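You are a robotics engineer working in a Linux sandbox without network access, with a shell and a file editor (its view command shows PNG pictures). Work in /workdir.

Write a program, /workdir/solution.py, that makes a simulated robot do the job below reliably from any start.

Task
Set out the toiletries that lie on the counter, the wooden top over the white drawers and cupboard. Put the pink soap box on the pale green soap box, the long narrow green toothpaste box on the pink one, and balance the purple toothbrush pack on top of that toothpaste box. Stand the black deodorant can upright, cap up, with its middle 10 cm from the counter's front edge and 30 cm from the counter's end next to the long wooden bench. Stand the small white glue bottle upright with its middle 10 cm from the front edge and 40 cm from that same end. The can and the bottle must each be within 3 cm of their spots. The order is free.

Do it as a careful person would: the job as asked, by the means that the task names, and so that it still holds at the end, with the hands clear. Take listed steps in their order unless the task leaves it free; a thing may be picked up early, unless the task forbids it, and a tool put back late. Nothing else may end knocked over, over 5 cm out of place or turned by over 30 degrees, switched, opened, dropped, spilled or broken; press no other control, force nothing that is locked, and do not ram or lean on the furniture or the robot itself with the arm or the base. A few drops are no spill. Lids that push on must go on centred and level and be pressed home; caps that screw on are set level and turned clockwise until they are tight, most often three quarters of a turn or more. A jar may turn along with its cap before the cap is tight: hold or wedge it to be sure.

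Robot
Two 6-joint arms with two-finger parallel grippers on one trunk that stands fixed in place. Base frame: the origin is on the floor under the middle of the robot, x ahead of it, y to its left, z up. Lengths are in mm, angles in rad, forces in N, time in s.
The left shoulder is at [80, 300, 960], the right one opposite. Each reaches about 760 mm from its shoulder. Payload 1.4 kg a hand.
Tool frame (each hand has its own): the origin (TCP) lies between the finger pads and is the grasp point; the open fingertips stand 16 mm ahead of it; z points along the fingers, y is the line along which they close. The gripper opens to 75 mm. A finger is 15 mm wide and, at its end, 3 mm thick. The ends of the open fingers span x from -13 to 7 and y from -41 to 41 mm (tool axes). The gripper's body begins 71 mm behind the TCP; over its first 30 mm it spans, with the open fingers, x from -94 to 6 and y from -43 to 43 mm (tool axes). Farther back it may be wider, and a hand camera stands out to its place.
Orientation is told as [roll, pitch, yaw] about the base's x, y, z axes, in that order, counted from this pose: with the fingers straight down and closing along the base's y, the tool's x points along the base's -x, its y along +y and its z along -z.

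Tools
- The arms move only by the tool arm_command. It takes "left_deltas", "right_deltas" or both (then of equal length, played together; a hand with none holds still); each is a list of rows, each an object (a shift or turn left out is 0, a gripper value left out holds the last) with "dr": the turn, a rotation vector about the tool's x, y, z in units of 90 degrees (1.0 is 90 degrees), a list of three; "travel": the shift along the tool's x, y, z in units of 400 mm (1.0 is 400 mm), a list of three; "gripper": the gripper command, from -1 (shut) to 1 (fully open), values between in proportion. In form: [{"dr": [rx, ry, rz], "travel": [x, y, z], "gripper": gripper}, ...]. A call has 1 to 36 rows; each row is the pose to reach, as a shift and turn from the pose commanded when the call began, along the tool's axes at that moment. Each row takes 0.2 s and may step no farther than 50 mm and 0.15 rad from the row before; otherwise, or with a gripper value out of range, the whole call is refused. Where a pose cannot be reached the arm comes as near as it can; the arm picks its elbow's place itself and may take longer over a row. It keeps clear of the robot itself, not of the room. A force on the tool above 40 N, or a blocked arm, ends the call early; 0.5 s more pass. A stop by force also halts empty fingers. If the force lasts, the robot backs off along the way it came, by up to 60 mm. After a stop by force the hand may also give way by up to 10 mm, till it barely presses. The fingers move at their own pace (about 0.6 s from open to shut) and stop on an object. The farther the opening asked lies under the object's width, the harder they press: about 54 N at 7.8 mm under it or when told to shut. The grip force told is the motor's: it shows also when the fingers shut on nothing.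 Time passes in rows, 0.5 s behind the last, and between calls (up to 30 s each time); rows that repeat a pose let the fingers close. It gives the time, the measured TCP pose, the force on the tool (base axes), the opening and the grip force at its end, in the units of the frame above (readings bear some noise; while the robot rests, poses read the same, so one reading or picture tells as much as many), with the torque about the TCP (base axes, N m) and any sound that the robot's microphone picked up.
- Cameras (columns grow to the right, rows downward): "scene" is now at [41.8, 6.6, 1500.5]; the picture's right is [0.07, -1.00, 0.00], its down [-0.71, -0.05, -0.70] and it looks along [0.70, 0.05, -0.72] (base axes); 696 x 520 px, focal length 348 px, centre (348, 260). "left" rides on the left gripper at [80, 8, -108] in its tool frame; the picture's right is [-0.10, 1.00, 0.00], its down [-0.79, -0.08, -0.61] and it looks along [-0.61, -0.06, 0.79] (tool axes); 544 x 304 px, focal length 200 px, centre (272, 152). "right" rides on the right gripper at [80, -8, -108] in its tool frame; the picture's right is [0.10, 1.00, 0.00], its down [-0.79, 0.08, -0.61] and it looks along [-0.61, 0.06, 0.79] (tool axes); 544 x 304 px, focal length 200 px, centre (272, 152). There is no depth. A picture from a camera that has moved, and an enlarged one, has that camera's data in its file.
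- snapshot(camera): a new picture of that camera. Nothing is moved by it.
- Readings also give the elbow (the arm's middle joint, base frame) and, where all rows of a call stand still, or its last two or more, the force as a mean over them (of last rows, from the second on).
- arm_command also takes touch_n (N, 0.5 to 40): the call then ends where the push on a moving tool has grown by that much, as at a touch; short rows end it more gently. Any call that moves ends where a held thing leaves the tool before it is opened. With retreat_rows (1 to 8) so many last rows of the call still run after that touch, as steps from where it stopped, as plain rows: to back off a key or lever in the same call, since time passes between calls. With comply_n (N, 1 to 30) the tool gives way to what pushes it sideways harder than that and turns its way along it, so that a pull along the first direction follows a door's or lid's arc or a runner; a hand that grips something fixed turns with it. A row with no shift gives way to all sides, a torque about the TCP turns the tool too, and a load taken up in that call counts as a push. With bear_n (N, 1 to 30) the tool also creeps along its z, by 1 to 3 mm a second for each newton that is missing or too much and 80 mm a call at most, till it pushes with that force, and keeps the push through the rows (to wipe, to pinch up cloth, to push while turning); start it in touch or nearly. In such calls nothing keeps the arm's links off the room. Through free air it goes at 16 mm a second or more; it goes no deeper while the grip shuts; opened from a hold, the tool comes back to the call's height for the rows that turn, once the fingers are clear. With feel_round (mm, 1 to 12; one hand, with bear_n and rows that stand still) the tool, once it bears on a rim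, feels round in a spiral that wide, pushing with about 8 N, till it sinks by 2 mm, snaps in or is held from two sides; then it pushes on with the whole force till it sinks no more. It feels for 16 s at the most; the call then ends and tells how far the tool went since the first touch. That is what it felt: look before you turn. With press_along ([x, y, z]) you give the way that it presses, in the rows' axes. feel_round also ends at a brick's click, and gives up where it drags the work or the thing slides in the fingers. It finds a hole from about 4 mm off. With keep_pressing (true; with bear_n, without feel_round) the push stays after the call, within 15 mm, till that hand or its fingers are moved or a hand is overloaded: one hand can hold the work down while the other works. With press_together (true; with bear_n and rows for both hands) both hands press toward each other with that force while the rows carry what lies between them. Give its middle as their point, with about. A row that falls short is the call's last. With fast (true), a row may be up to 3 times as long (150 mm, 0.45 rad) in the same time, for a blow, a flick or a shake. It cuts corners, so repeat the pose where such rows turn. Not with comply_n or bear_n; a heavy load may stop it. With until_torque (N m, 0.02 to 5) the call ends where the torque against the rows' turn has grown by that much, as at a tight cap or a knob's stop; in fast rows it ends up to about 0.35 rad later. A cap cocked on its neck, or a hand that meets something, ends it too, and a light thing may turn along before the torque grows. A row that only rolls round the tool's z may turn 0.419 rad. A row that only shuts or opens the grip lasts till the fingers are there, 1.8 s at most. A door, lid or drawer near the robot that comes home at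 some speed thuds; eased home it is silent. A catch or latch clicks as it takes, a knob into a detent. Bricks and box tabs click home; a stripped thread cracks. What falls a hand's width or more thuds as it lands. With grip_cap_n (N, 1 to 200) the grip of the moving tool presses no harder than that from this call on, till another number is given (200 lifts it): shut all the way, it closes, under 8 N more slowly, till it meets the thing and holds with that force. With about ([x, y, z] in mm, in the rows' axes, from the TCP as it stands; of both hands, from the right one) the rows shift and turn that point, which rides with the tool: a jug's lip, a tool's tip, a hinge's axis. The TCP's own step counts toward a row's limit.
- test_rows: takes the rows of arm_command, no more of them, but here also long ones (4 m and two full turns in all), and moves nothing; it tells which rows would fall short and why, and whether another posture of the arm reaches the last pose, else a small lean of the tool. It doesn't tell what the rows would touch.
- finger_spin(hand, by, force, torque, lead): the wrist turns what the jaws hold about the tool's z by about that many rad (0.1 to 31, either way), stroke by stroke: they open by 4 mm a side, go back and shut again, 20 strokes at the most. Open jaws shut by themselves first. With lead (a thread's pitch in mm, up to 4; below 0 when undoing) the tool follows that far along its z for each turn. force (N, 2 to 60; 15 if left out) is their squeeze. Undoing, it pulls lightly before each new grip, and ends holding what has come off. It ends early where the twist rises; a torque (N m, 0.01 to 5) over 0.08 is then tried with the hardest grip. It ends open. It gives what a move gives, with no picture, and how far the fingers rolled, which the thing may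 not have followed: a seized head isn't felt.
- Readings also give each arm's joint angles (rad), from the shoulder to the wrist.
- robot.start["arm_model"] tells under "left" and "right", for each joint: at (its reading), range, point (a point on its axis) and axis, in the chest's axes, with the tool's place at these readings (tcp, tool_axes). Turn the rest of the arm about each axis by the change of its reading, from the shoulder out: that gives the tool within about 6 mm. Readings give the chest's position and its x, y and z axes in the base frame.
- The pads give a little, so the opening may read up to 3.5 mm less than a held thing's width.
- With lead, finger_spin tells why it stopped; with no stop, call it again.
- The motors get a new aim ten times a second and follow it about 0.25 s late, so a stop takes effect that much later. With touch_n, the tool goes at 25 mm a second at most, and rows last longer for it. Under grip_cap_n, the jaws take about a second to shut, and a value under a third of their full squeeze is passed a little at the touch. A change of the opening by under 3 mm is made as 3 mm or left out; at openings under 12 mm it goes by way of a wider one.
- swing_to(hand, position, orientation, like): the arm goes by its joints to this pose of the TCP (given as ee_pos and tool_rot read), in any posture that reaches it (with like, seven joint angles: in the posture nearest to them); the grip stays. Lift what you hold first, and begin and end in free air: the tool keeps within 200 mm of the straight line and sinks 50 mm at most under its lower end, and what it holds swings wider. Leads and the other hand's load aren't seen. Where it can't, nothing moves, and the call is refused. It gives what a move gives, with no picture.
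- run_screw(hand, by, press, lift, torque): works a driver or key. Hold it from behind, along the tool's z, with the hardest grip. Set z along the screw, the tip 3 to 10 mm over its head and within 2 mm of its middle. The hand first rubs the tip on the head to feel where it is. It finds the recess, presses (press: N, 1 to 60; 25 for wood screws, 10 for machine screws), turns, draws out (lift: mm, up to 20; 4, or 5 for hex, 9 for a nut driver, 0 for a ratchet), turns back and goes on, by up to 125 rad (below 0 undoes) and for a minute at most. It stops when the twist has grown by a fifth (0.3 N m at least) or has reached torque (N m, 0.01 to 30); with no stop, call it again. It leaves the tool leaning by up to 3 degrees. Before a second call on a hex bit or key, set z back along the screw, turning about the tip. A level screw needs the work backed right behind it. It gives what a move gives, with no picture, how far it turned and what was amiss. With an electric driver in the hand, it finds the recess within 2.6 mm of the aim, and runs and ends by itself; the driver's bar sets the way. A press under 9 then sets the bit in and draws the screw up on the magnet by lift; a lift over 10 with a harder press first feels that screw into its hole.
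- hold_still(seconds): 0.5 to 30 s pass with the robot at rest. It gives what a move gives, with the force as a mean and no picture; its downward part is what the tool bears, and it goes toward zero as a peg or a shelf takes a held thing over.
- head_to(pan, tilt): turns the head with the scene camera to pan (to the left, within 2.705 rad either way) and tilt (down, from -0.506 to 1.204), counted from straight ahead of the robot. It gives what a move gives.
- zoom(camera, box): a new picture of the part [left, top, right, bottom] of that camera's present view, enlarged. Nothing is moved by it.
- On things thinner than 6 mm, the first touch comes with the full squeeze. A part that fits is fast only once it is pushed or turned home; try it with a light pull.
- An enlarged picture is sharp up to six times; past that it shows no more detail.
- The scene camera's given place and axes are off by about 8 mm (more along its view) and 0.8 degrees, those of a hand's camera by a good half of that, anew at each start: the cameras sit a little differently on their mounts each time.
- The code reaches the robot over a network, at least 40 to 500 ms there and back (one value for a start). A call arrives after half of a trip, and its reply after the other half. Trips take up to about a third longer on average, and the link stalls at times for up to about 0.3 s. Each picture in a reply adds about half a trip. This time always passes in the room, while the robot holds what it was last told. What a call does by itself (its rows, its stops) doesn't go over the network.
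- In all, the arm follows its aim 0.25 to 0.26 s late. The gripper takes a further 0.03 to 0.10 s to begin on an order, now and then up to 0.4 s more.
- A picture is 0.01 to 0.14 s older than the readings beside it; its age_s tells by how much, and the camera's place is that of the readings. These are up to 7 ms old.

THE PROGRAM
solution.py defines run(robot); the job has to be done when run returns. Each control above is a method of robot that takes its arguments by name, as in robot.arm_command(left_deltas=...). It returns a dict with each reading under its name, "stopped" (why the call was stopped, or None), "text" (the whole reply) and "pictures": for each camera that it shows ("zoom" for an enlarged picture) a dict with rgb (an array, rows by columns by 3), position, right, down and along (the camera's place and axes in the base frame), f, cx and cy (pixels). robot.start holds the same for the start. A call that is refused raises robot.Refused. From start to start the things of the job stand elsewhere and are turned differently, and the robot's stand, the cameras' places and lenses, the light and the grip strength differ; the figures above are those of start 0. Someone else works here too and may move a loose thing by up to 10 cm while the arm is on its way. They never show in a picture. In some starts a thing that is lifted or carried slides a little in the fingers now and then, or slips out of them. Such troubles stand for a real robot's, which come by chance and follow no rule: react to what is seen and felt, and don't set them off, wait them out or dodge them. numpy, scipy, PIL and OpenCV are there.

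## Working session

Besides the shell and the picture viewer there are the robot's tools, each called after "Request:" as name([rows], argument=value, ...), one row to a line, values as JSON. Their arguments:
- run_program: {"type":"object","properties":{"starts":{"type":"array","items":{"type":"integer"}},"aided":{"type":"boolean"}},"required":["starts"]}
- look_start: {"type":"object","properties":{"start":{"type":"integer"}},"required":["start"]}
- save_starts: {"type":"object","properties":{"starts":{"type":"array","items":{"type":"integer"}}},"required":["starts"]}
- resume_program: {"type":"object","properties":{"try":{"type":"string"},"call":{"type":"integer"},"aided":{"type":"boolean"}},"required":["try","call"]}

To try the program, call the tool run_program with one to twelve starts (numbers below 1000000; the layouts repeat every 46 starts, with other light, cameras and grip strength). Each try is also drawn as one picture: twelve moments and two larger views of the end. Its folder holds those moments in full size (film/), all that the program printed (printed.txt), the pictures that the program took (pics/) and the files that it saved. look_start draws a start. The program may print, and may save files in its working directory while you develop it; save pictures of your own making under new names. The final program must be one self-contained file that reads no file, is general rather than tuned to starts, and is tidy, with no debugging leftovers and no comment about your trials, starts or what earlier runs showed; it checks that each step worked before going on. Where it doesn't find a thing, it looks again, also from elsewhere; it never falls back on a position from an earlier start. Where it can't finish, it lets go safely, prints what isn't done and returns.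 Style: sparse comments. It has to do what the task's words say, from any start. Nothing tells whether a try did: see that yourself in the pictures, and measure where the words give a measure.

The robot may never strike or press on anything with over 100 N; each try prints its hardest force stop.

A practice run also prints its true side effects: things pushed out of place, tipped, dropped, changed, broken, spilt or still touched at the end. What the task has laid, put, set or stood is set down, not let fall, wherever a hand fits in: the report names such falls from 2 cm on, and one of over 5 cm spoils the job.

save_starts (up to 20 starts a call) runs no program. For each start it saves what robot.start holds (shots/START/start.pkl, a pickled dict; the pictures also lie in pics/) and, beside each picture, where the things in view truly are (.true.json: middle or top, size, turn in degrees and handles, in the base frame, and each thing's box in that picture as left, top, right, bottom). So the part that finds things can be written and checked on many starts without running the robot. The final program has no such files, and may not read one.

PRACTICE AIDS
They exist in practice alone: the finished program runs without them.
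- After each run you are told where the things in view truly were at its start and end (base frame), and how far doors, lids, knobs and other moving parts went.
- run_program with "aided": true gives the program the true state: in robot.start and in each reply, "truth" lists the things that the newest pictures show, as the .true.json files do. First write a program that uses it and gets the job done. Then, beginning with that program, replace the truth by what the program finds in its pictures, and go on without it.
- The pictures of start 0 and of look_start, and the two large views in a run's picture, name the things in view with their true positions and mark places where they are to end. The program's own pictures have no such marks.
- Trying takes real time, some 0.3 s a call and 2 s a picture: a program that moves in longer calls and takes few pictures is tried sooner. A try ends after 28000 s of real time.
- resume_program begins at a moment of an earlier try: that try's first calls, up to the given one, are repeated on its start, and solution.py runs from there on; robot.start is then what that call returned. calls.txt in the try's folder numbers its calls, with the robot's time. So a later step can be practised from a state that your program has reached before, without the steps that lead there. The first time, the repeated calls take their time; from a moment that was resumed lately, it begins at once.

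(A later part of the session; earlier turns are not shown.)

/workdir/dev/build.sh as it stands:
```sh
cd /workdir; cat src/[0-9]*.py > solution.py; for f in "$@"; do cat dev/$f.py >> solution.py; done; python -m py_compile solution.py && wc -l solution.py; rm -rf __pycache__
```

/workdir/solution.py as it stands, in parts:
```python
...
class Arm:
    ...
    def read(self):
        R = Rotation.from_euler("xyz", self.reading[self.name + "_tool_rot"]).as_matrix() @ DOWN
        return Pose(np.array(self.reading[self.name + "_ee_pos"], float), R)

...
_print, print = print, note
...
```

Request:
run_program(starts=[1012,1013,1014,1015,1018,1019,1020,1022,1025,1026,1027,1028])

```text
start 1012: the program ran to its end; ended at 294 s after 167 calls; force stops 0; side effects: none; picture: runs/029_start1012/film.png
truly, at the start (base frame, mm): soap box middle [396.0, 73.0, 915.0], turned -149.0 degrees; soap box middle [374.0, -86.0, 915.0], turned 117.0 degrees; toothpaste box middle [414.0, -310.0, 917.0], turned -173.0 degrees; toothbrush pack middle [628.0, -185.0, 907.0], turned 71.0 degrees; deodorant can middle [420.0, 278.0, 924.0], turned 180.0 degrees; counter top [618.0, 130.0, 900.0], turned 90.0 degrees; glue bottle middle [553.0, 174.0, 944.0], turned 120.0 degrees; deodorant cap middle [420.0, 328.0, 924.0], turned 180.0 degrees; orange juice bottle middle [530.0, 460.0, 1016.0], turned -100.0 degrees; glue cap middle [553.0, 174.0, 993.0], turned 120.0 degrees; drink can middle [490.0, 560.0, 957.0], turned -100.0 degrees; top drawer unit drawer middle [577.0, 430.0, 781.0], slid to 0.0 (shut 0.0, open 475.0)
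truly, at the end (base frame, mm): soap box middle [375.0, -85.0, 946.0], turned 117.0 degrees; soap box middle [374.0, -86.0, 915.0], turned 117.0 degrees; toothpaste box middle [377.0, -87.0, 979.0], turned -78.0 degrees; toothbrush pack middle [376.0, -84.0, 1003.0], turned 95.0 degrees; deodorant can middle [443.0, 340.0, 958.0], turned 163.0 degrees; counter top [618.0, 130.0, 900.0], turned 90.0 degrees; glue bottle middle [442.0, 231.0, 944.0], turned -160.0 degrees; deodorant cap middle [443.0, 340.0, 1008.0], turned 163.0 degrees; drink can middle [490.0, 560.0, 957.0], turned -100.0 degrees; lid middle [530.0, 460.0, 1129.0], turned -100.0 degrees; orange juice bottle middle [530.0, 460.0, 1016.0], turned -100.0 degrees; glue cap middle [442.0, 231.0, 993.0], turned -160.0 degrees
truly, parts that move: top drawer unit drawer slides from 0 (shut) to 475 (open) mm: 0 at the start, 0 to 0 on the way, 0 at the end; second drawer unit drawer slides from 0 (shut) to 475 (open) mm: 0 at the start, 0 to 0 on the way, 0 at the end; left stock cupboard door turns from 0 (shut) to 108 (open) degrees: 0 at the start, 0 to 0 on the way, 0 at the end; right stock cupboard door turns from 0 (shut) to 108 (open) degrees: 0 at the start, 0 to 0 on the way, 0 at the end; light switch rocker turns from -7 (shut) to 7 (open) degrees: 7 at the start, 7 to 7 on the way, 7 at the end
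can glue pink paste >pack pack [167:All toiletries are set out.] real 338

start 1013: the program ran to its end; ended at 383 s after 182 calls; force stops 0; side effects: none; picture: runs/029_start1013/film.png
truly, at the start (base frame, mm): soap box middle [457.0, 60.0, 915.0], turned -154.0 degrees; soap box middle [489.0, -106.0, 915.0], turned -81.0 degrees; toothpaste box middle [507.0, -308.0, 917.0], turned -68.0 degrees; toothbrush pack middle [716.0, -249.0, 907.0], turned -51.0 degrees; deodorant can middle [470.0, 278.0, 924.0], turned 180.0 degrees; counter top [668.0, 130.0, 900.0], turned 90.0 degrees; glue bottle middle [573.0, 226.0, 944.0], turned -97.0 degrees; deodorant cap middle [470.0, 328.0, 924.0], turned 180.0 degrees; glue cap middle [573.0, 226.0, 993.0], turned -97.0 degrees; orange juice bottle middle [580.0, 460.0, 1016.0], turned -100.0 degrees; drink can middle [540.0, 560.0, 957.0], turned -100.0 degrees; top drawer unit drawer middle [627.0, 430.0, 781.0], slid to 0.0 (shut 0.0, open 475.0); lid middle [580.0, 460.0, 1129.0], turned -100.0 degrees; right stock cupboard door middle [427.0, -219.0, 511.0], turned to 0.0 degrees (shut 0.0, open 108.0); second drawer unit drawer middle [627.0, 430.0, 637.0], slid to 0.0 (shut 0.0, open 475.0)
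truly, at the end (base frame, mm): soap box middle [490.0, -106.0, 946.0], turned 99.0 degrees; soap box middle [489.0, -106.0, 915.0], turned -81.0 degrees; toothpaste box middle [490.0, -107.0, 979.0], turned 84.0 degrees; toothbrush pack middle [496.0, -103.0, 1003.0], turned 76.0 degrees; deodorant can middle [488.0, 341.0, 958.0], turned 175.0 degrees; counter top [668.0, 130.0, 900.0], turned 90.0 degrees; glue bottle middle [499.0, 238.0, 944.0], turned -77.0 degrees; deodorant cap middle [488.0, 341.0, 1008.0], turned 175.0 degrees; drink can middle [540.0, 560.0, 957.0], turned -100.0 degrees; lid middle [580.0, 460.0, 1129.0], turned -100.0 degrees; orange juice bottle middle [580.0, 460.0, 1016.0], turned -100.0 degrees; glue cap middle [499.0, 238.0, 993.0], turned -77.0 degrees
truly, parts that move: top drawer unit drawer slides from 0 (shut) to 475 (open) mm: 0 at the start, 0 to 0 on the way, 0 at the end; right stock cupboard door turns from 0 (shut) to 108 (open) degrees: 0 at the start, 0 to 0 on the way, 0 at the end; second drawer unit drawer slides from 0 (shut) to 475 (open) mm: 0 at the start, 0 to 0 on the way, 0 at the end; light switch rocker turns from -7 (shut) to 7 (open) degrees: 7 at the start, 7 to 7 on the way, 7 at the end; left stock cupboard door turns from 0 (shut) to 108 (open) degrees: 0 at the start, 0 to 0 on the way, 0 at the end
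can glue >pack pink paste pack [182:All toiletries are set out.] real 428

start 1014: the program ran to its end; ended at 323 s after 183 calls; force stops 0; side effects: none; picture: runs/029_start1014/film.png
truly, at the start (base frame, mm): soap box middle [495.0, -30.0, 915.0], turned -169.0 degrees; soap box middle [521.0, -161.0, 915.0], turned -158.0 degrees; toothpaste box middle [558.0, -288.0, 917.0], turned 21.0 degrees; toothbrush pack middle [732.0, -244.0, 907.0], turned -60.0 degrees; deodorant can middle [520.0, 228.0, 924.0], turned 180.0 degrees; glue bottle middle [662.0, 80.0, 944.0], turned -50.0 degrees; deodorant cap middle [520.0, 278.0, 924.0], turned 180.0 degrees; orange juice bottle middle [630.0, 410.0, 1016.0], turned -100.0 degrees; drink can middle [590.0, 510.0, 957.0], turned -100.0 degrees; top drawer unit drawer middle [677.0, 380.0, 781.0], slid to 0.0 (shut 0.0, open 475.0); lid middle [630.0, 410.0, 1129.0], turned -100.0 degrees; glue cap middle [662.0, 80.0, 993.0], turned -50.0 degrees; second drawer unit drawer middle [677.0, 380.0, 637.0], slid to 0.0 (shut 0.0, open 475.0); right stock cupboard door middle [477.0, -269.0, 511.0], turned to 0.0 degrees (shut 0.0, open 108.0)
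truly, at the end (base frame, mm): soap box middle [520.0, -162.0, 946.0], turned -157.0 degrees; soap box middle [521.0, -161.0, 915.0], turned -158.0 degrees; toothpaste box middle [522.0, -162.0, 979.0], turned 23.0 degrees; toothbrush pack middle [529.0, -160.0, 1003.0], turned 23.0 degrees; deodorant can middle [548.0, 290.0, 958.0], turned 165.0 degrees; counter top [718.0, 80.0, 900.0], turned 90.0 degrees; glue bottle middle [539.0, 187.0, 944.0], turned 19.0 degrees; drink can middle [590.0, 510.0, 957.0], turned -100.0 degrees
truly, parts that move: top drawer unit drawer slides from 0 (shut) to 475 (open) mm: 0 at the start, 0 to 0 on the way, 0 at the end; second drawer unit drawer slides from 0 (shut) to 475 (open) mm: 0 at the start, 0 to 0 on the way, 0 at the end; right stock cupboard door turns from 0 (shut) to 108 (open) degrees: 0 at the start, 0 to 0 on the way, 0 at the end; left stock cupboard door turns from 0 (shut) to 108 (open) degrees: 0 at the start, 0 to 0 on the way, 0 at the end; light switch rocker turns from -7 (shut) to 7 (open) degrees: 7 at the start, 7 to 7 on the way, 7 at the end
can glue pink paste >pack pack [183:All toiletries are set out.] real 378

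start 1015: the program ran to its end; ended at 300 s after 179 calls; force stops 0; side effects: none; picture: runs/029_start1015/film.png
truly, at the start (base frame, mm): soap box middle [505.0, 63.0, 915.0], turned 6.0 degrees; soap box middle [529.0, -182.0, 915.0], turned 126.0 degrees; toothpaste box middle [499.0, -387.0, 917.0], turned 4.0 degrees; toothbrush pack middle [701.0, -117.0, 907.0], turned 136.0 degrees; deodorant can middle [520.0, 228.0, 924.0], turned 180.0 degrees; counter top [718.0, 80.0, 900.0], turned 90.0 degrees; glue bottle middle [659.0, 124.0, 944.0], turned 49.0 degrees; deodorant cap middle [520.0, 278.0, 924.0], turned 180.0 degrees; orange juice bottle middle [630.0, 410.0, 1016.0], turned -100.0 degrees; drink can middle [590.0, 510.0, 957.0], turned -100.0 degrees; top drawer unit drawer middle [677.0, 380.0, 781.0], slid to 0.0 (shut 0.0, open 475.0); glue cap middle [659.0, 124.0, 993.0], turned 49.0 degrees; lid middle [630.0, 410.0, 1129.0], turned -100.0 degrees; second drawer unit drawer middle [677.0, 380.0, 637.0], slid to 0.0 (shut 0.0, open 475.0); right stock cupboard door middle [477.0, -269.0, 511.0], turned to 0.0 degrees (shut 0.0, open 108.0)
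truly, at the end (base frame, mm): soap box middle [529.0, -182.0, 946.0], turned -54.0 degrees; soap box middle [529.0, -182.0, 915.0], turned 126.0 degrees; toothpaste box middle [528.0, -181.0, 979.0], turned -46.0 degrees; toothbrush pack middle [530.0, -179.0, 1003.0], turned 142.0 degrees; deodorant can middle [545.0, 288.0, 958.0], turned 162.0 degrees; counter top [718.0, 80.0, 900.0], turned 90.0 degrees; glue bottle middle [541.0, 187.0, 944.0], turned 88.0 degrees
truly, parts that move: top drawer unit drawer slides from 0 (shut) to 475 (open) mm: 0 at the start, 0 to 0 on the way, 0 at the end; second drawer unit drawer slides from 0 (shut) to 475 (open) mm: 0 at the start, 0 to 0 on the way, 0 at the end; right stock cupboard door turns from 0 (shut) to 108 (open) degrees: 0 at the start, 0 to 0 on the way, 0 at the end; left stock cupboard door turns from 0 (shut) to 108 (open) degrees: 0 at the start, 0 to 0 on the way, 0 at the end
can glue >pack pink paste pack [179:All toiletries are set out.] real 351

start 1018: the program ran to its end; ended at 299 s after 169 calls; force stops 0; side effects: none; picture: runs/029_start1018/film.png
truly, at the start (base frame, mm): soap box middle [418.0, 35.0, 915.0], turned -69.0 degrees; soap box middle [414.0, -103.0, 915.0], turned 116.0 degrees; toothpaste box middle [412.0, -322.0, 917.0], turned 65.0 degrees; toothbrush pack middle [620.0, -167.0, 907.0], turned 127.0 degrees; deodorant can middle [422.0, 228.0, 924.0], turned -180.0 degrees; counter top [618.0, 80.0, 900.0], turned 90.0 degrees; glue bottle middle [536.0, 104.0, 944.0], turned -54.0 degrees; glue cap middle [536.0, 104.0, 993.0], turned -54.0 degrees; orange juice bottle middle [530.0, 410.0, 1016.0], turned -100.0 degrees; top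 drawer unit drawer middle [577.0, 380.0, 781.0], slid to 0.0 (shut 0.0, open 475.0); drink can middle [490.0, 510.0, 957.0], turned -100.0 degrees; lid middle [530.0, 410.0, 1129.0], turned -100.0 degrees; right stock cupboard door middle [377.0, -269.0, 511.0], turned to 0.0 degrees (shut 0.0, open 108.0); second drawer unit drawer middle [577.0, 380.0, 637.0], slid to 0.0 (shut 0.0, open 475.0); left stock cupboard door middle [377.0, 29.0, 511.0], turned to 0.0 degrees (shut 0.0, open 108.0)
truly, at the end (base frame, mm): soap box middle [415.0, -103.0, 946.0], turned -64.0 degrees; soap box middle [414.0, -103.0, 915.0], turned 116.0 degrees; toothpaste box middle [418.0, -103.0, 979.0], turned 86.0 degrees; toothbrush pack middle [418.0, -107.0, 1003.0], turned 85.0 degrees; deodorant can middle [439.0, 291.0, 958.0], turned 160.0 degrees; counter top [618.0, 80.0, 900.0], turned 90.0 degrees; glue bottle middle [442.0, 187.0, 944.0], turned -10.0 degrees; drink can middle [490.0, 510.0, 957.0], turned -100.0 degrees; deodorant cap middle [439.0, 291.0, 1008.0], turned 160.0 degrees; lid middle [530.0, 410.0, 1129.0], turned -100.0 degrees; orange juice bottle middle [530.0, 410.0, 1016.0], turned -100.0 degrees; glue cap middle [442.0, 187.0, 993.0], turned -10.0 degrees
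truly, parts that move: top drawer unit drawer slides from 0 (shut) to 475 (open) mm: 0 at the start, 0 to 0 on the way, 0 at the end; right stock cupboard door turns from 0 (shut) to 108 (open) degrees: 0 at the start, 0 to 0 on the way, 0 at the end; second drawer unit drawer slides from 0 (shut) to 475 (open) mm: 0 at the start, 0 to 0 on the way, 0 at the end; left stock cupboard door turns from 0 (shut) to 108 (open) degrees: 0 at the start, 0 to 0 on the way, 0 at the end
can glue pink [78:the pink soap box is not where it was seen] pink paste pack [169:All toiletries are set out.] real 340

start 1019: the program ran to its end; ended at 315 s after 173 calls; force stops 0; side effects: none; picture: runs/029_start1019/film.png
truly, at the start (base frame, mm): soap box middle [445.0, 47.0, 915.0], turned -147.0 degrees; soap box middle [485.0, -138.0, 915.0], turned -175.0 degrees; toothpaste box middle [570.0, -353.0, 917.0], turned -137.0 degrees; toothbrush pack middle [703.0, -191.0, 907.0], turned 156.0 degrees; deodorant can middle [470.0, 228.0, 924.0], turned 180.0 degrees; glue bottle middle [619.0, 90.0, 944.0], turned 26.0 degrees; deodorant cap middle [470.0, 278.0, 924.0], turned 180.0 degrees; orange juice bottle middle [580.0, 410.0, 1016.0], turned -100.0 degrees; drink can middle [540.0, 510.0, 957.0], turned -100.0 degrees; top drawer unit drawer middle [627.0, 380.0, 781.0], slid to 0.0 (shut 0.0, open 475.0); lid middle [580.0, 410.0, 1129.0], turned -100.0 degrees; glue cap middle [619.0, 90.0, 993.0], turned 26.0 degrees; right stock cupboard door middle [427.0, -269.0, 511.0], turned to 0.0 degrees (shut 0.0, open 108.0); second drawer unit drawer middle [627.0, 380.0, 637.0], slid to 0.0 (shut 0.0, open 475.0)
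truly, at the end (base frame, mm): soap box middle [486.0, -138.0, 946.0], turned -175.0 degrees; soap box middle [485.0, -138.0, 915.0], turned -175.0 degrees; toothpaste box middle [484.0, -140.0, 979.0], turned -175.0 degrees; toothbrush pack middle [483.0, -140.0, 1003.0], turned -175.0 degrees; deodorant can middle [494.0, 286.0, 958.0], turned 162.0 degrees; counter top [668.0, 80.0, 900.0], turned 90.0 degrees; glue bottle middle [494.0, 190.0, 944.0], turned 59.0 degrees; drink can middle [540.0, 510.0, 957.0], turned -100.0 degrees; deodorant cap middle [494.0, 286.0, 1008.0], turned 162.0 degrees; orange juice bottle middle [580.0, 410.0, 1016.0], turned -100.0 degrees; lid middle [580.0, 410.0, 1129.0], turned -100.0 degrees
truly, parts that move: top drawer unit drawer slides from 0 (shut) to 475 (open) mm: 0 at the start, 0 to 0 on the way, 0 at the end; right stock cupboard door turns from 0 (shut) to 108 (open) degrees: 0 at the start, 0 to 0 on the way, 0 at the end; second drawer unit drawer slides from 0 (shut) to 475 (open) mm: 0 at the start, 0 to 0 on the way, 0 at the end; left stock cupboard door turns from 0 (shut) to 108 (open) degrees: 0 at the start, 0 to 0 on the way, 0 at the end; light switch rocker turns from -7 (shut) to 7 (open) degrees: 7 at the start, 7 to 7 on the way, 7 at the end
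can glue >pack pink paste pack [173:All toiletries are set out.] real 372

start 1020: the program ran to its end; ended at 313 s after 178 calls; force stops 0; side effects: none; picture: runs/029_start1020/film.png
truly, at the start (base frame, mm): soap box middle [488.0, -42.0, 915.0], turned -95.0 degrees; soap box middle [422.0, -209.0, 915.0], turned 84.0 degrees; toothpaste box middle [501.0, -186.0, 917.0], turned 82.0 degrees; toothbrush pack middle [632.0, -158.0, 907.0], turned -106.0 degrees; deodorant can middle [470.0, 278.0, 924.0], turned 180.0 degrees; counter top [668.0, 130.0, 900.0], turned 90.0 degrees; glue bottle middle [600.0, 310.0, 944.0], turned -10.0 degrees; deodorant cap middle [470.0, 328.0, 924.0], turned 180.0 degrees; glue cap middle [600.0, 310.0, 993.0], turned -10.0 degrees; orange juice bottle middle [580.0, 460.0, 1016.0], turned -100.0 degrees; drink can middle [540.0, 560.0, 957.0], turned -100.0 degrees; top drawer unit drawer middle [627.0, 430.0, 781.0], slid to 0.0 (shut 0.0, open 475.0); right stock cupboard door middle [427.0, -219.0, 511.0], turned to 0.0 degrees (shut 0.0, open 108.0); lid middle [580.0, 460.0, 1129.0], turned -100.0 degrees; second drawer unit drawer middle [627.0, 430.0, 637.0], slid to 0.0 (shut 0.0, open 475.0); left stock cupboard door middle [427.0, 79.0, 511.0], turned to 0.0 degrees (shut 0.0, open 108.0)
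truly, at the end (base frame, mm): soap box middle [422.0, -210.0, 946.0], turned -95.0 degrees; soap box middle [422.0, -209.0, 915.0], turned 84.0 degrees; toothpaste box middle [423.0, -211.0, 979.0], turned 77.0 degrees; toothbrush pack middle [426.0, -211.0, 1003.0], turned -110.0 degrees; deodorant can middle [491.0, 339.0, 958.0], turned 173.0 degrees; counter top [668.0, 130.0, 900.0], turned 90.0 degrees; glue bottle middle [494.0, 236.0, 944.0], turned -27.0 degrees; deodorant cap middle [491.0, 339.0, 1008.0], turned 173.0 degrees; drink can middle [540.0, 560.0, 957.0], turned -100.0 degrees; lid middle [580.0, 460.0, 1129.0], turned -100.0 degrees; orange juice bottle middle [580.0, 460.0, 1016.0], turned -100.0 degrees
truly, parts that move: top drawer unit drawer slides from 0 (shut) to 475 (open) mm: 0 at the start, 0 to 0 on the way, 0 at the end; right stock cupboard door turns from 0 (shut) to 108 (open) degrees: 0 at the start, 0 to 0 on the way, 0 at the end; second drawer unit drawer slides from 0 (shut) to 475 (open) mm: 0 at the start, 0 to 0 on the way, 0 at the end; left stock cupboard door turns from 0 (shut) to 108 (open) degrees: 0 at the start, 0 to 0 on the way, 0 at the end; light switch rocker turns from -7 (shut) to 7 (open) degrees: 7 at the start, 7 to 7 on the way, 7 at the end
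can glue >paste [79:the toothpaste box is not where it was seen] pink >pack paste pack [178:All toiletries are set out.] real 360

start 1022: the program ran to its end; ended at 341 s after 195 calls; force stops 0; side effects: none; picture: runs/029_start1022/film.png
truly, at the start (base frame, mm): soap box middle [494.0, 124.0, 915.0], turned 30.0 degrees; soap box middle [478.0, -130.0, 915.0], turned 179.0 degrees; toothpaste box middle [617.0, -261.0, 917.0], turned -2.0 degrees; toothbrush pack middle [743.0, -63.0, 907.0], turned 36.0 degrees; deodorant can middle [520.0, 328.0, 924.0], turned 180.0 degrees; counter top [718.0, 180.0, 900.0], turned 90.0 degrees; glue bottle middle [646.0, 326.0, 944.0], turned -128.0 degrees; deodorant cap middle [520.0, 378.0, 924.0], turned 180.0 degrees; glue cap middle [646.0, 326.0, 993.0], turned -128.0 degrees; orange juice bottle middle [630.0, 510.0, 1016.0], turned -100.0 degrees; top drawer unit drawer middle [677.0, 480.0, 781.0], slid to 0.0 (shut 0.0, open 475.0); drink can middle [590.0, 610.0, 957.0], turned -100.0 degrees; lid middle [630.0, 510.0, 1129.0], turned -100.0 degrees; right stock cupboard door middle [477.0, -169.0, 511.0], turned to 0.0 degrees (shut 0.0, open 108.0); second drawer unit drawer middle [677.0, 480.0, 637.0], slid to 0.0 (shut 0.0, open 475.0); left stock cupboard door middle [477.0, 129.0, 511.0], turned to 0.0 degrees (shut 0.0, open 108.0)
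truly, at the end (base frame, mm): soap box middle [478.0, -130.0, 946.0], turned -1.0 degrees; soap box middle [478.0, -130.0, 915.0], turned 179.0 degrees; toothpaste box middle [478.0, -130.0, 979.0], turned -1.0 degrees; toothbrush pack middle [482.0, -134.0, 1003.0], turned -3.0 degrees; deodorant can middle [542.0, 388.0, 958.0], turned -177.0 degrees; counter top [718.0, 180.0, 900.0], turned 90.0 degrees; glue bottle middle [543.0, 287.0, 944.0], turned -131.0 degrees; deodorant cap middle [542.0, 388.0, 1008.0], turned -177.0 degrees
truly, parts that move: top drawer unit drawer slides from 0 (shut) to 475 (open) mm: 0 at the start, 0 to 0 on the way, 0 at the end; right stock cupboard door turns from 0 (shut) to 108 (open) degrees: 0 at the start, 0 to 0 on the way, 0 at the end; second drawer unit drawer slides from 0 (shut) to 475 (open) mm: 0 at the start, 0 to 0 on the way, 0 at the end; left stock cupboard door turns from 0 (shut) to 108 (open) degrees: 0 at the start, 0 to 0 on the way, 0 at the end
can glue pink [80:the pink soap box is not where it was seen] pink paste pack [152:the grip on the toothbrush pack is wrong] pack [195:All toiletries are set out.] real 383

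start 1025: the program ran to its end; ended at 299 s after 180 calls; force stops 0; side effects: none; picture: runs/029_start1025/film.png
truly, at the start (base frame, mm): soap box middle [428.0, 64.0, 915.0], turned -20.0 degrees; soap box middle [389.0, -152.0, 915.0], turned -110.0 degrees; toothpaste box middle [497.0, -325.0, 917.0], turned 90.0 degrees; toothbrush pack middle [613.0, -159.0, 907.0], turned 59.0 degrees; deodorant can middle [420.0, 228.0, 924.0], turned 180.0 degrees; counter top [618.0, 80.0, 900.0], turned 90.0 degrees; glue cap middle [536.0, 291.0, 993.0], turned 173.0 degrees; orange juice bottle middle [530.0, 410.0, 1016.0], turned -100.0 degrees; top drawer unit drawer middle [577.0, 380.0, 781.0], slid to 0.0 (shut 0.0, open 475.0); drink can middle [490.0, 510.0, 957.0], turned -100.0 degrees; lid middle [530.0, 410.0, 1129.0], turned -100.0 degrees; right stock cupboard door middle [377.0, -269.0, 511.0], turned to 0.0 degrees (shut 0.0, open 108.0); second drawer unit drawer middle [577.0, 380.0, 637.0], slid to 0.0 (shut 0.0, open 475.0); left stock cupboard door middle [377.0, 29.0, 511.0], turned to 0.0 degrees (shut 0.0, open 108.0)
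truly, at the end (base frame, mm): soap box middle [392.0, -154.0, 946.0], turned 71.0 degrees; soap box middle [389.0, -152.0, 915.0], turned -110.0 degrees; toothpaste box middle [393.0, -154.0, 979.0], turned 71.0 degrees; toothbrush pack middle [392.0, -162.0, 1003.0], turned 70.0 degrees; deodorant can middle [438.0, 290.0, 958.0], turned 147.0 degrees; counter top [618.0, 80.0, 900.0], turned 90.0 degrees; glue bottle middle [440.0, 186.0, 944.0], turned 92.0 degrees; drink can middle [490.0, 510.0, 957.0], turned -100.0 degrees; deodorant cap middle [438.0, 290.0, 1008.0], turned 147.0 degrees; lid middle [530.0, 410.0, 1129.0], turned -100.0 degrees; orange juice bottle middle [530.0, 410.0, 1016.0], turned -100.0 degrees
truly, parts that move: top drawer unit drawer slides from 0 (shut) to 475 (open) mm: 0 at the start, 0 to 0 on the way, 0 at the end; right stock cupboard door turns from 0 (shut) to 108 (open) degrees: 0 at the start, 0 to 0 on the way, 0 at the end; second drawer unit drawer slides from 0 (shut) to 475 (open) mm: 0 at the start, 0 to 0 on the way, 0 at the end; left stock cupboard door turns from 0 (shut) to 108 (open) degrees: 0 at the start, 0 to 0 on the way, 0 at the end; light switch rocker turns from -7 (shut) to 7 (open) degrees: 7 at the start, 7 to 7 on the way, 7 at the end
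can glue pink paste [113:the toothpaste box is not where it was seen] paste pack [180:All toiletries are set out.] real 348

start 1026: the program ran to its end; ended at 253 s after 155 calls; force stops 0; side effects: none; picture: runs/029_start1026/film.png
truly, at the start (base frame, mm): soap box middle [415.0, 68.0, 915.0], turned 93.0 degrees; soap box middle [453.0, -119.0, 915.0], turned -9.0 degrees; toothpaste box middle [556.0, -316.0, 917.0], turned 107.0 degrees; toothbrush pack middle [642.0, -103.0, 907.0], turned -51.0 degrees; deodorant can middle [470.0, 278.0, 924.0], turned 180.0 degrees; counter top [668.0, 130.0, 900.0], turned 90.0 degrees; glue bottle middle [577.0, 220.0, 944.0], turned -76.0 degrees; deodorant cap middle [470.0, 328.0, 924.0], turned 180.0 degrees; glue cap middle [577.0, 220.0, 993.0], turned -76.0 degrees; orange juice bottle middle [580.0, 460.0, 1016.0], turned -100.0 degrees; drink can middle [540.0, 560.0, 957.0], turned -100.0 degrees; top drawer unit drawer middle [627.0, 430.0, 781.0], slid to 0.0 (shut 0.0, open 475.0); lid middle [580.0, 460.0, 1129.0], turned -100.0 degrees; right stock cupboard door middle [427.0, -219.0, 511.0], turned to 0.0 degrees (shut 0.0, open 108.0); second drawer unit drawer middle [627.0, 430.0, 637.0], slid to 0.0 (shut 0.0, open 475.0)
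truly, at the end (base frame, mm): soap box middle [455.0, -117.0, 946.0], turned -9.0 degrees; soap box middle [453.0, -119.0, 915.0], turned -9.0 degrees; toothpaste box middle [453.0, -117.0, 979.0], turned 171.0 degrees; toothbrush pack middle [454.0, -118.0, 1003.0], turned -10.0 degrees; deodorant can middle [493.0, 339.0, 958.0], turned 172.0 degrees; counter top [668.0, 130.0, 900.0], turned 90.0 degrees; glue bottle middle [489.0, 236.0, 944.0], turned -116.0 degrees; deodorant cap middle [493.0, 339.0, 1008.0], turned 172.0 degrees; drink can middle [540.0, 560.0, 957.0], turned -100.0 degrees; lid middle [580.0, 460.0, 1129.0], turned -100.0 degrees; orange juice bottle middle [580.0, 460.0, 1016.0], turned -100.0 degrees; glue cap middle [489.0, 236.0, 993.0], turned -116.0 degrees
truly, parts that move: top drawer unit drawer slides from 0 (shut) to 475 (open) mm: 0 at the start, 0 to 0 on the way, 0 at the end; right stock cupboard door turns from 0 (shut) to 108 (open) degrees: 0 at the start, 0 to 0 on the way, 0 at the end; second drawer unit drawer slides from 0 (shut) to 475 (open) mm: 0 at the start, 0 to 0 on the way, 0 at the end; left stock cupboard door turns from 0 (shut) to 108 (open) degrees: 0 at the start, 0 to 0 on the way, 0 at the end
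can glue pink paste pack [155:All toiletries are set out.] real 296

start 1027: the program ran to its end; ended at 355 s after 178 calls; force stops 0; side effects: none; picture: runs/029_start1027/film.png
truly, at the start (base frame, mm): soap box middle [468.0, 52.0, 915.0], turned 168.0 degrees; soap box middle [433.0, -117.0, 915.0], turned -71.0 degrees; toothpaste box middle [481.0, -247.0, 917.0], turned -37.0 degrees; toothbrush pack middle [681.0, -112.0, 907.0], turned -27.0 degrees; deodorant can middle [470.0, 278.0, 924.0], turned 180.0 degrees; counter top [668.0, 130.0, 900.0], turned 90.0 degrees; glue bottle middle [577.0, 188.0, 944.0], turned -161.0 degrees; deodorant cap middle [470.0, 328.0, 924.0], turned 180.0 degrees; glue cap middle [577.0, 188.0, 993.0], turned -161.0 degrees; orange juice bottle middle [580.0, 460.0, 1016.0], turned -100.0 degrees; drink can middle [540.0, 560.0, 957.0], turned -100.0 degrees; top drawer unit drawer middle [627.0, 430.0, 781.0], slid to 0.0 (shut 0.0, open 475.0); lid middle [580.0, 460.0, 1129.0], turned -100.0 degrees; right stock cupboard door middle [427.0, -219.0, 511.0], turned to 0.0 degrees (shut 0.0, open 108.0); second drawer unit drawer middle [627.0, 430.0, 637.0], slid to 0.0 (shut 0.0, open 475.0)
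truly, at the end (base frame, mm): soap box middle [434.0, -115.0, 946.0], turned 109.0 degrees; soap box middle [433.0, -117.0, 915.0], turned -71.0 degrees; toothpaste box middle [434.0, -115.0, 979.0], turned 79.0 degrees; toothbrush pack middle [438.0, -111.0, 1003.0], turned 78.0 degrees; deodorant can middle [491.0, 340.0, 958.0], turned 163.0 degrees; counter top [668.0, 130.0, 900.0], turned 90.0 degrees; glue bottle middle [493.0, 234.0, 944.0], turned -119.0 degrees; deodorant cap middle [491.0, 340.0, 1008.0], turned 163.0 degrees; drink can middle [540.0, 560.0, 957.0], turned -100.0 degrees; lid middle [580.0, 460.0, 1129.0], turned -100.0 degrees; orange juice bottle middle [580.0, 460.0, 1016.0], turned -100.0 degrees; glue cap middle [493.0, 234.0, 993.0], turned -119.0 degrees
truly, parts that move: top drawer unit drawer slides from 0 (shut) to 475 (open) mm: 0 at the start, 0 to 0 on the way, 0 at the end; right stock cupboard door turns from 0 (shut) to 108 (open) degrees: 0 at the start, 0 to 0 on the way, 0 at the end; second drawer unit drawer slides from 0 (shut) to 475 (open) mm: 0 at the start, 0 to 0 on the way, 0 at the end; left stock cupboard door turns from 0 (shut) to 108 (open) degrees: 0 at the start, 0 to 0 on the way, 0 at the end
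can glue pink paste pack [137:the toothbrush pack cannot be reached that way] pack [178:All toiletries are set out.] real 393

start 1028: the program ran to its end; ended at 309 s after 163 calls; force stops 0; side effects: none; picture: runs/029_start1028/film.png
truly, at the start (base frame, mm): soap box middle [479.0, 97.0, 915.0], turned -152.0 degrees; soap box middle [470.0, -45.0, 915.0], turned 11.0 degrees; toothpaste box middle [433.0, -211.0, 917.0], turned -80.0 degrees; toothbrush pack middle [612.0, -294.0, 907.0], turned 1.0 degrees; deodorant can middle [470.0, 328.0, 924.0], turned 180.0 degrees; counter top [668.0, 180.0, 900.0], turned 90.0 degrees; glue bottle middle [576.0, 376.0, 944.0], turned 141.0 degrees; deodorant cap middle [470.0, 378.0, 924.0], turned 180.0 degrees; glue cap middle [576.0, 376.0, 993.0], turned 141.0 degrees; orange juice bottle middle [580.0, 510.0, 1016.0], turned -100.0 degrees; top drawer unit drawer middle [627.0, 480.0, 781.0], slid to 0.0 (shut 0.0, open 475.0); drink can middle [540.0, 610.0, 957.0], turned -100.0 degrees; right stock cupboard door middle [427.0, -169.0, 511.0], turned to 0.0 degrees (shut 0.0, open 108.0); lid middle [580.0, 510.0, 1129.0], turned -100.0 degrees; left stock cupboard door middle [427.0, 129.0, 511.0], turned to 0.0 degrees (shut 0.0, open 108.0); second drawer unit drawer middle [627.0, 480.0, 637.0], slid to 0.0 (shut 0.0, open 475.0)
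truly, at the end (base frame, mm): soap box middle [468.0, -44.0, 946.0], turned -169.0 degrees; soap box middle [470.0, -45.0, 915.0], turned 11.0 degrees; toothpaste box middle [468.0, -44.0, 979.0], turned -169.0 degrees; toothbrush pack middle [473.0, -45.0, 1003.0], turned 11.0 degrees; deodorant can middle [494.0, 390.0, 958.0], turned 49.0 degrees; counter top [668.0, 180.0, 900.0], turned 90.0 degrees; glue bottle middle [491.0, 288.0, 944.0], turned 129.0 degrees; deodorant cap middle [494.0, 390.0, 1008.0], turned 49.0 degrees; drink can middle [540.0, 610.0, 957.0], turned -100.0 degrees; glue cap middle [491.0, 288.0, 993.0], turned 129.0 degrees; lid middle [580.0, 510.0, 1129.0], turned -100.0 degrees; orange juice bottle middle [580.0, 510.0, 1016.0], turned -100.0 degrees
truly, parts that move: top drawer unit drawer slides from 0 (shut) to 475 (open) mm: 0 at the start, 0 to 0 on the way, 0 at the end; right stock cupboard door turns from 0 (shut) to 108 (open) degrees: 0 at the start, 0 to 0 on the way, 0 at the end; left stock cupboard door turns from 0 (shut) to 108 (open) degrees: 0 at the start, 0 to 0 on the way, 0 at the end; second drawer unit drawer slides from 0 (shut) to 475 (open) mm: 0 at the start, 0 to 0 on the way, 0 at the end
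can glue pink paste pack [163:All toiletries are set out.] real 356
```

```bash
cd /workdir && cp -r src /tmp/src_029 && awk -F'[][]' '$2>=138 && $2<=172' runs/029_start1022/notes.txt | cut -c1-170; echo; awk -F'[][]' '$2>=106 && $2<=120' runs/029_start1025/notes.txt | cut -c1-170;  grep -c "grip on the toothbrush" runs/02[02789]_*/notes.txt | grep -v ":0"; ls runs/029_start1022/ | grep "^v1[45]"
```

```text
[139] look r d [ 1.1 -0.8  1.5 -0.5 -0.7  0.2] counter:1.00/63 paste:0.95/43 pack:1.00/35
[142]   glide 37 x 3 left [ 2.3 -0.4  7.2] F [-3.9 -1.1 -1.1]
[143] look r d [ 0.5  1.4 -2.1  0.   0.  -0.5] counter:0.98/57 paste:1.00/19 can:1.00/3 glue:0.97/30 pack:1.00/28
[145] look r d [-1.1  2.3  0.1  0.   0.1  0.3] counter:1.00/58 paste:0.95/22 glue:0.89/22 pack:1.00/30
[148]   glide 20 x 3 left [-1.1  1.5  4.4] F [-1.4  0.3 -0.7]
[149] look r d [ 0.4 -0.6  0.5 -0.   0.1  0. ] counter:1.00/57 can:1.00/8 glue:0.98/23 pack:1.00/24
[151]   grip 34.3 12.8
[152] Trying again: the grip on the toothbrush pack is wrong
[153]   glide 45 x 1 left [ 2.8 -1.4  3. ] F [-1.2  1.3 -1.6]
[157] survey juice:0.52 paste:0.87 can:0.94 drink:0.56 glue:0.69 pink:0.49 green:0.64 pack:0.89  
[157] FETCH pack right cost 11.6 tilt 49 lean 0 q [ 13  59  40  34 -17 -14] [-86.3  -0.   12.3]
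[162] look r d [ 0.5 -0.3 -0.1 -0.  -0.3 -0.5] counter:1.00/64 paste:0.76/42 pack:1.00/34
[165]   glide 35 x 3 left [ 1.6  0.6 10.4] F [10.3  1.5  1.1]
[166] look r d [ 0.1 -1.  -0.4 -0.   0.3  0.3] counter:1.00/57 paste:0.80/28 can:1.00/10 glue:0.97/33 pack:0.98/27
[169]   glide 11 x 3 left [ 0.1 -1.1 -1.6] F [7.9 1.9 1.3]
[170] look r d [-0.3 -0.1  0.  -0.1 -0.1 -0.3] counter:1.00/60 paste:0.97/35 can:1.00/6 glue:1.00/25 pack:1.00/30

[108]   glide 41 x 3 left [ 0.6 -0.6 -1.3] F [ 2.6 -0.9  1. ]
[109] look r d [-2.3  0.4 -2.6 -0.   0.1 -0.5] counter:0.98/74 paste:0.66/80 pack:0.13/14
[112]   glide 37 x 3 left [-2.3 -0.4 -4.8] F [2.2 2.3 6.2]
[113] look r d [ 1.6  1.4 -1.1  0.5 -0.3 -0.3] counter:0.92/60 paste:0.27/97 pack:0.39/19
[113] Trying again: the toothpaste box is not where it was seen
[114]   glide 45 x 1 left [ 4.2  0.8 13.9] F [-2.  -0.3 -1.7]
[119] survey juice:0.58 can:0.95 drink:0.66 glue:0.78 pink:0.94 paste:0.88[-15.   65.6   0. ] green:0.72 pack:0.83  
[119] FETCH paste right cost 6.7 tilt 23 lean 0 q [  2  28  82  67 -21 -91] [-0.5 -0.   6.5]
runs/020_start116/notes.txt:1
runs/029_start1022/notes.txt:1
v143_look.jpg
v145_look.jpg
v149_look.jpg
v157_survey.jpg
```

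```bash
cd /workdir && diff -r src /tmp/src_029 && echo same; sh dev/build.sh && wc -l solution.py && python -c "import ast;ast.parse(open('solution.py').read());print('ok')" && grep -n "open(\|truth\|imwrite\|notes\|pickle" solution.py | head; grep -n "print(" solution.py
```

```text
same
1787 solution.py
1787 solution.py
ok
1766:                print("Trying again:", setback)
1784:        print("All toiletries are set out.")
1787:        print(f"Stopped, as {reason}. Not in place:", ", ".join(WORDS[name] for name in job.undone()))
```

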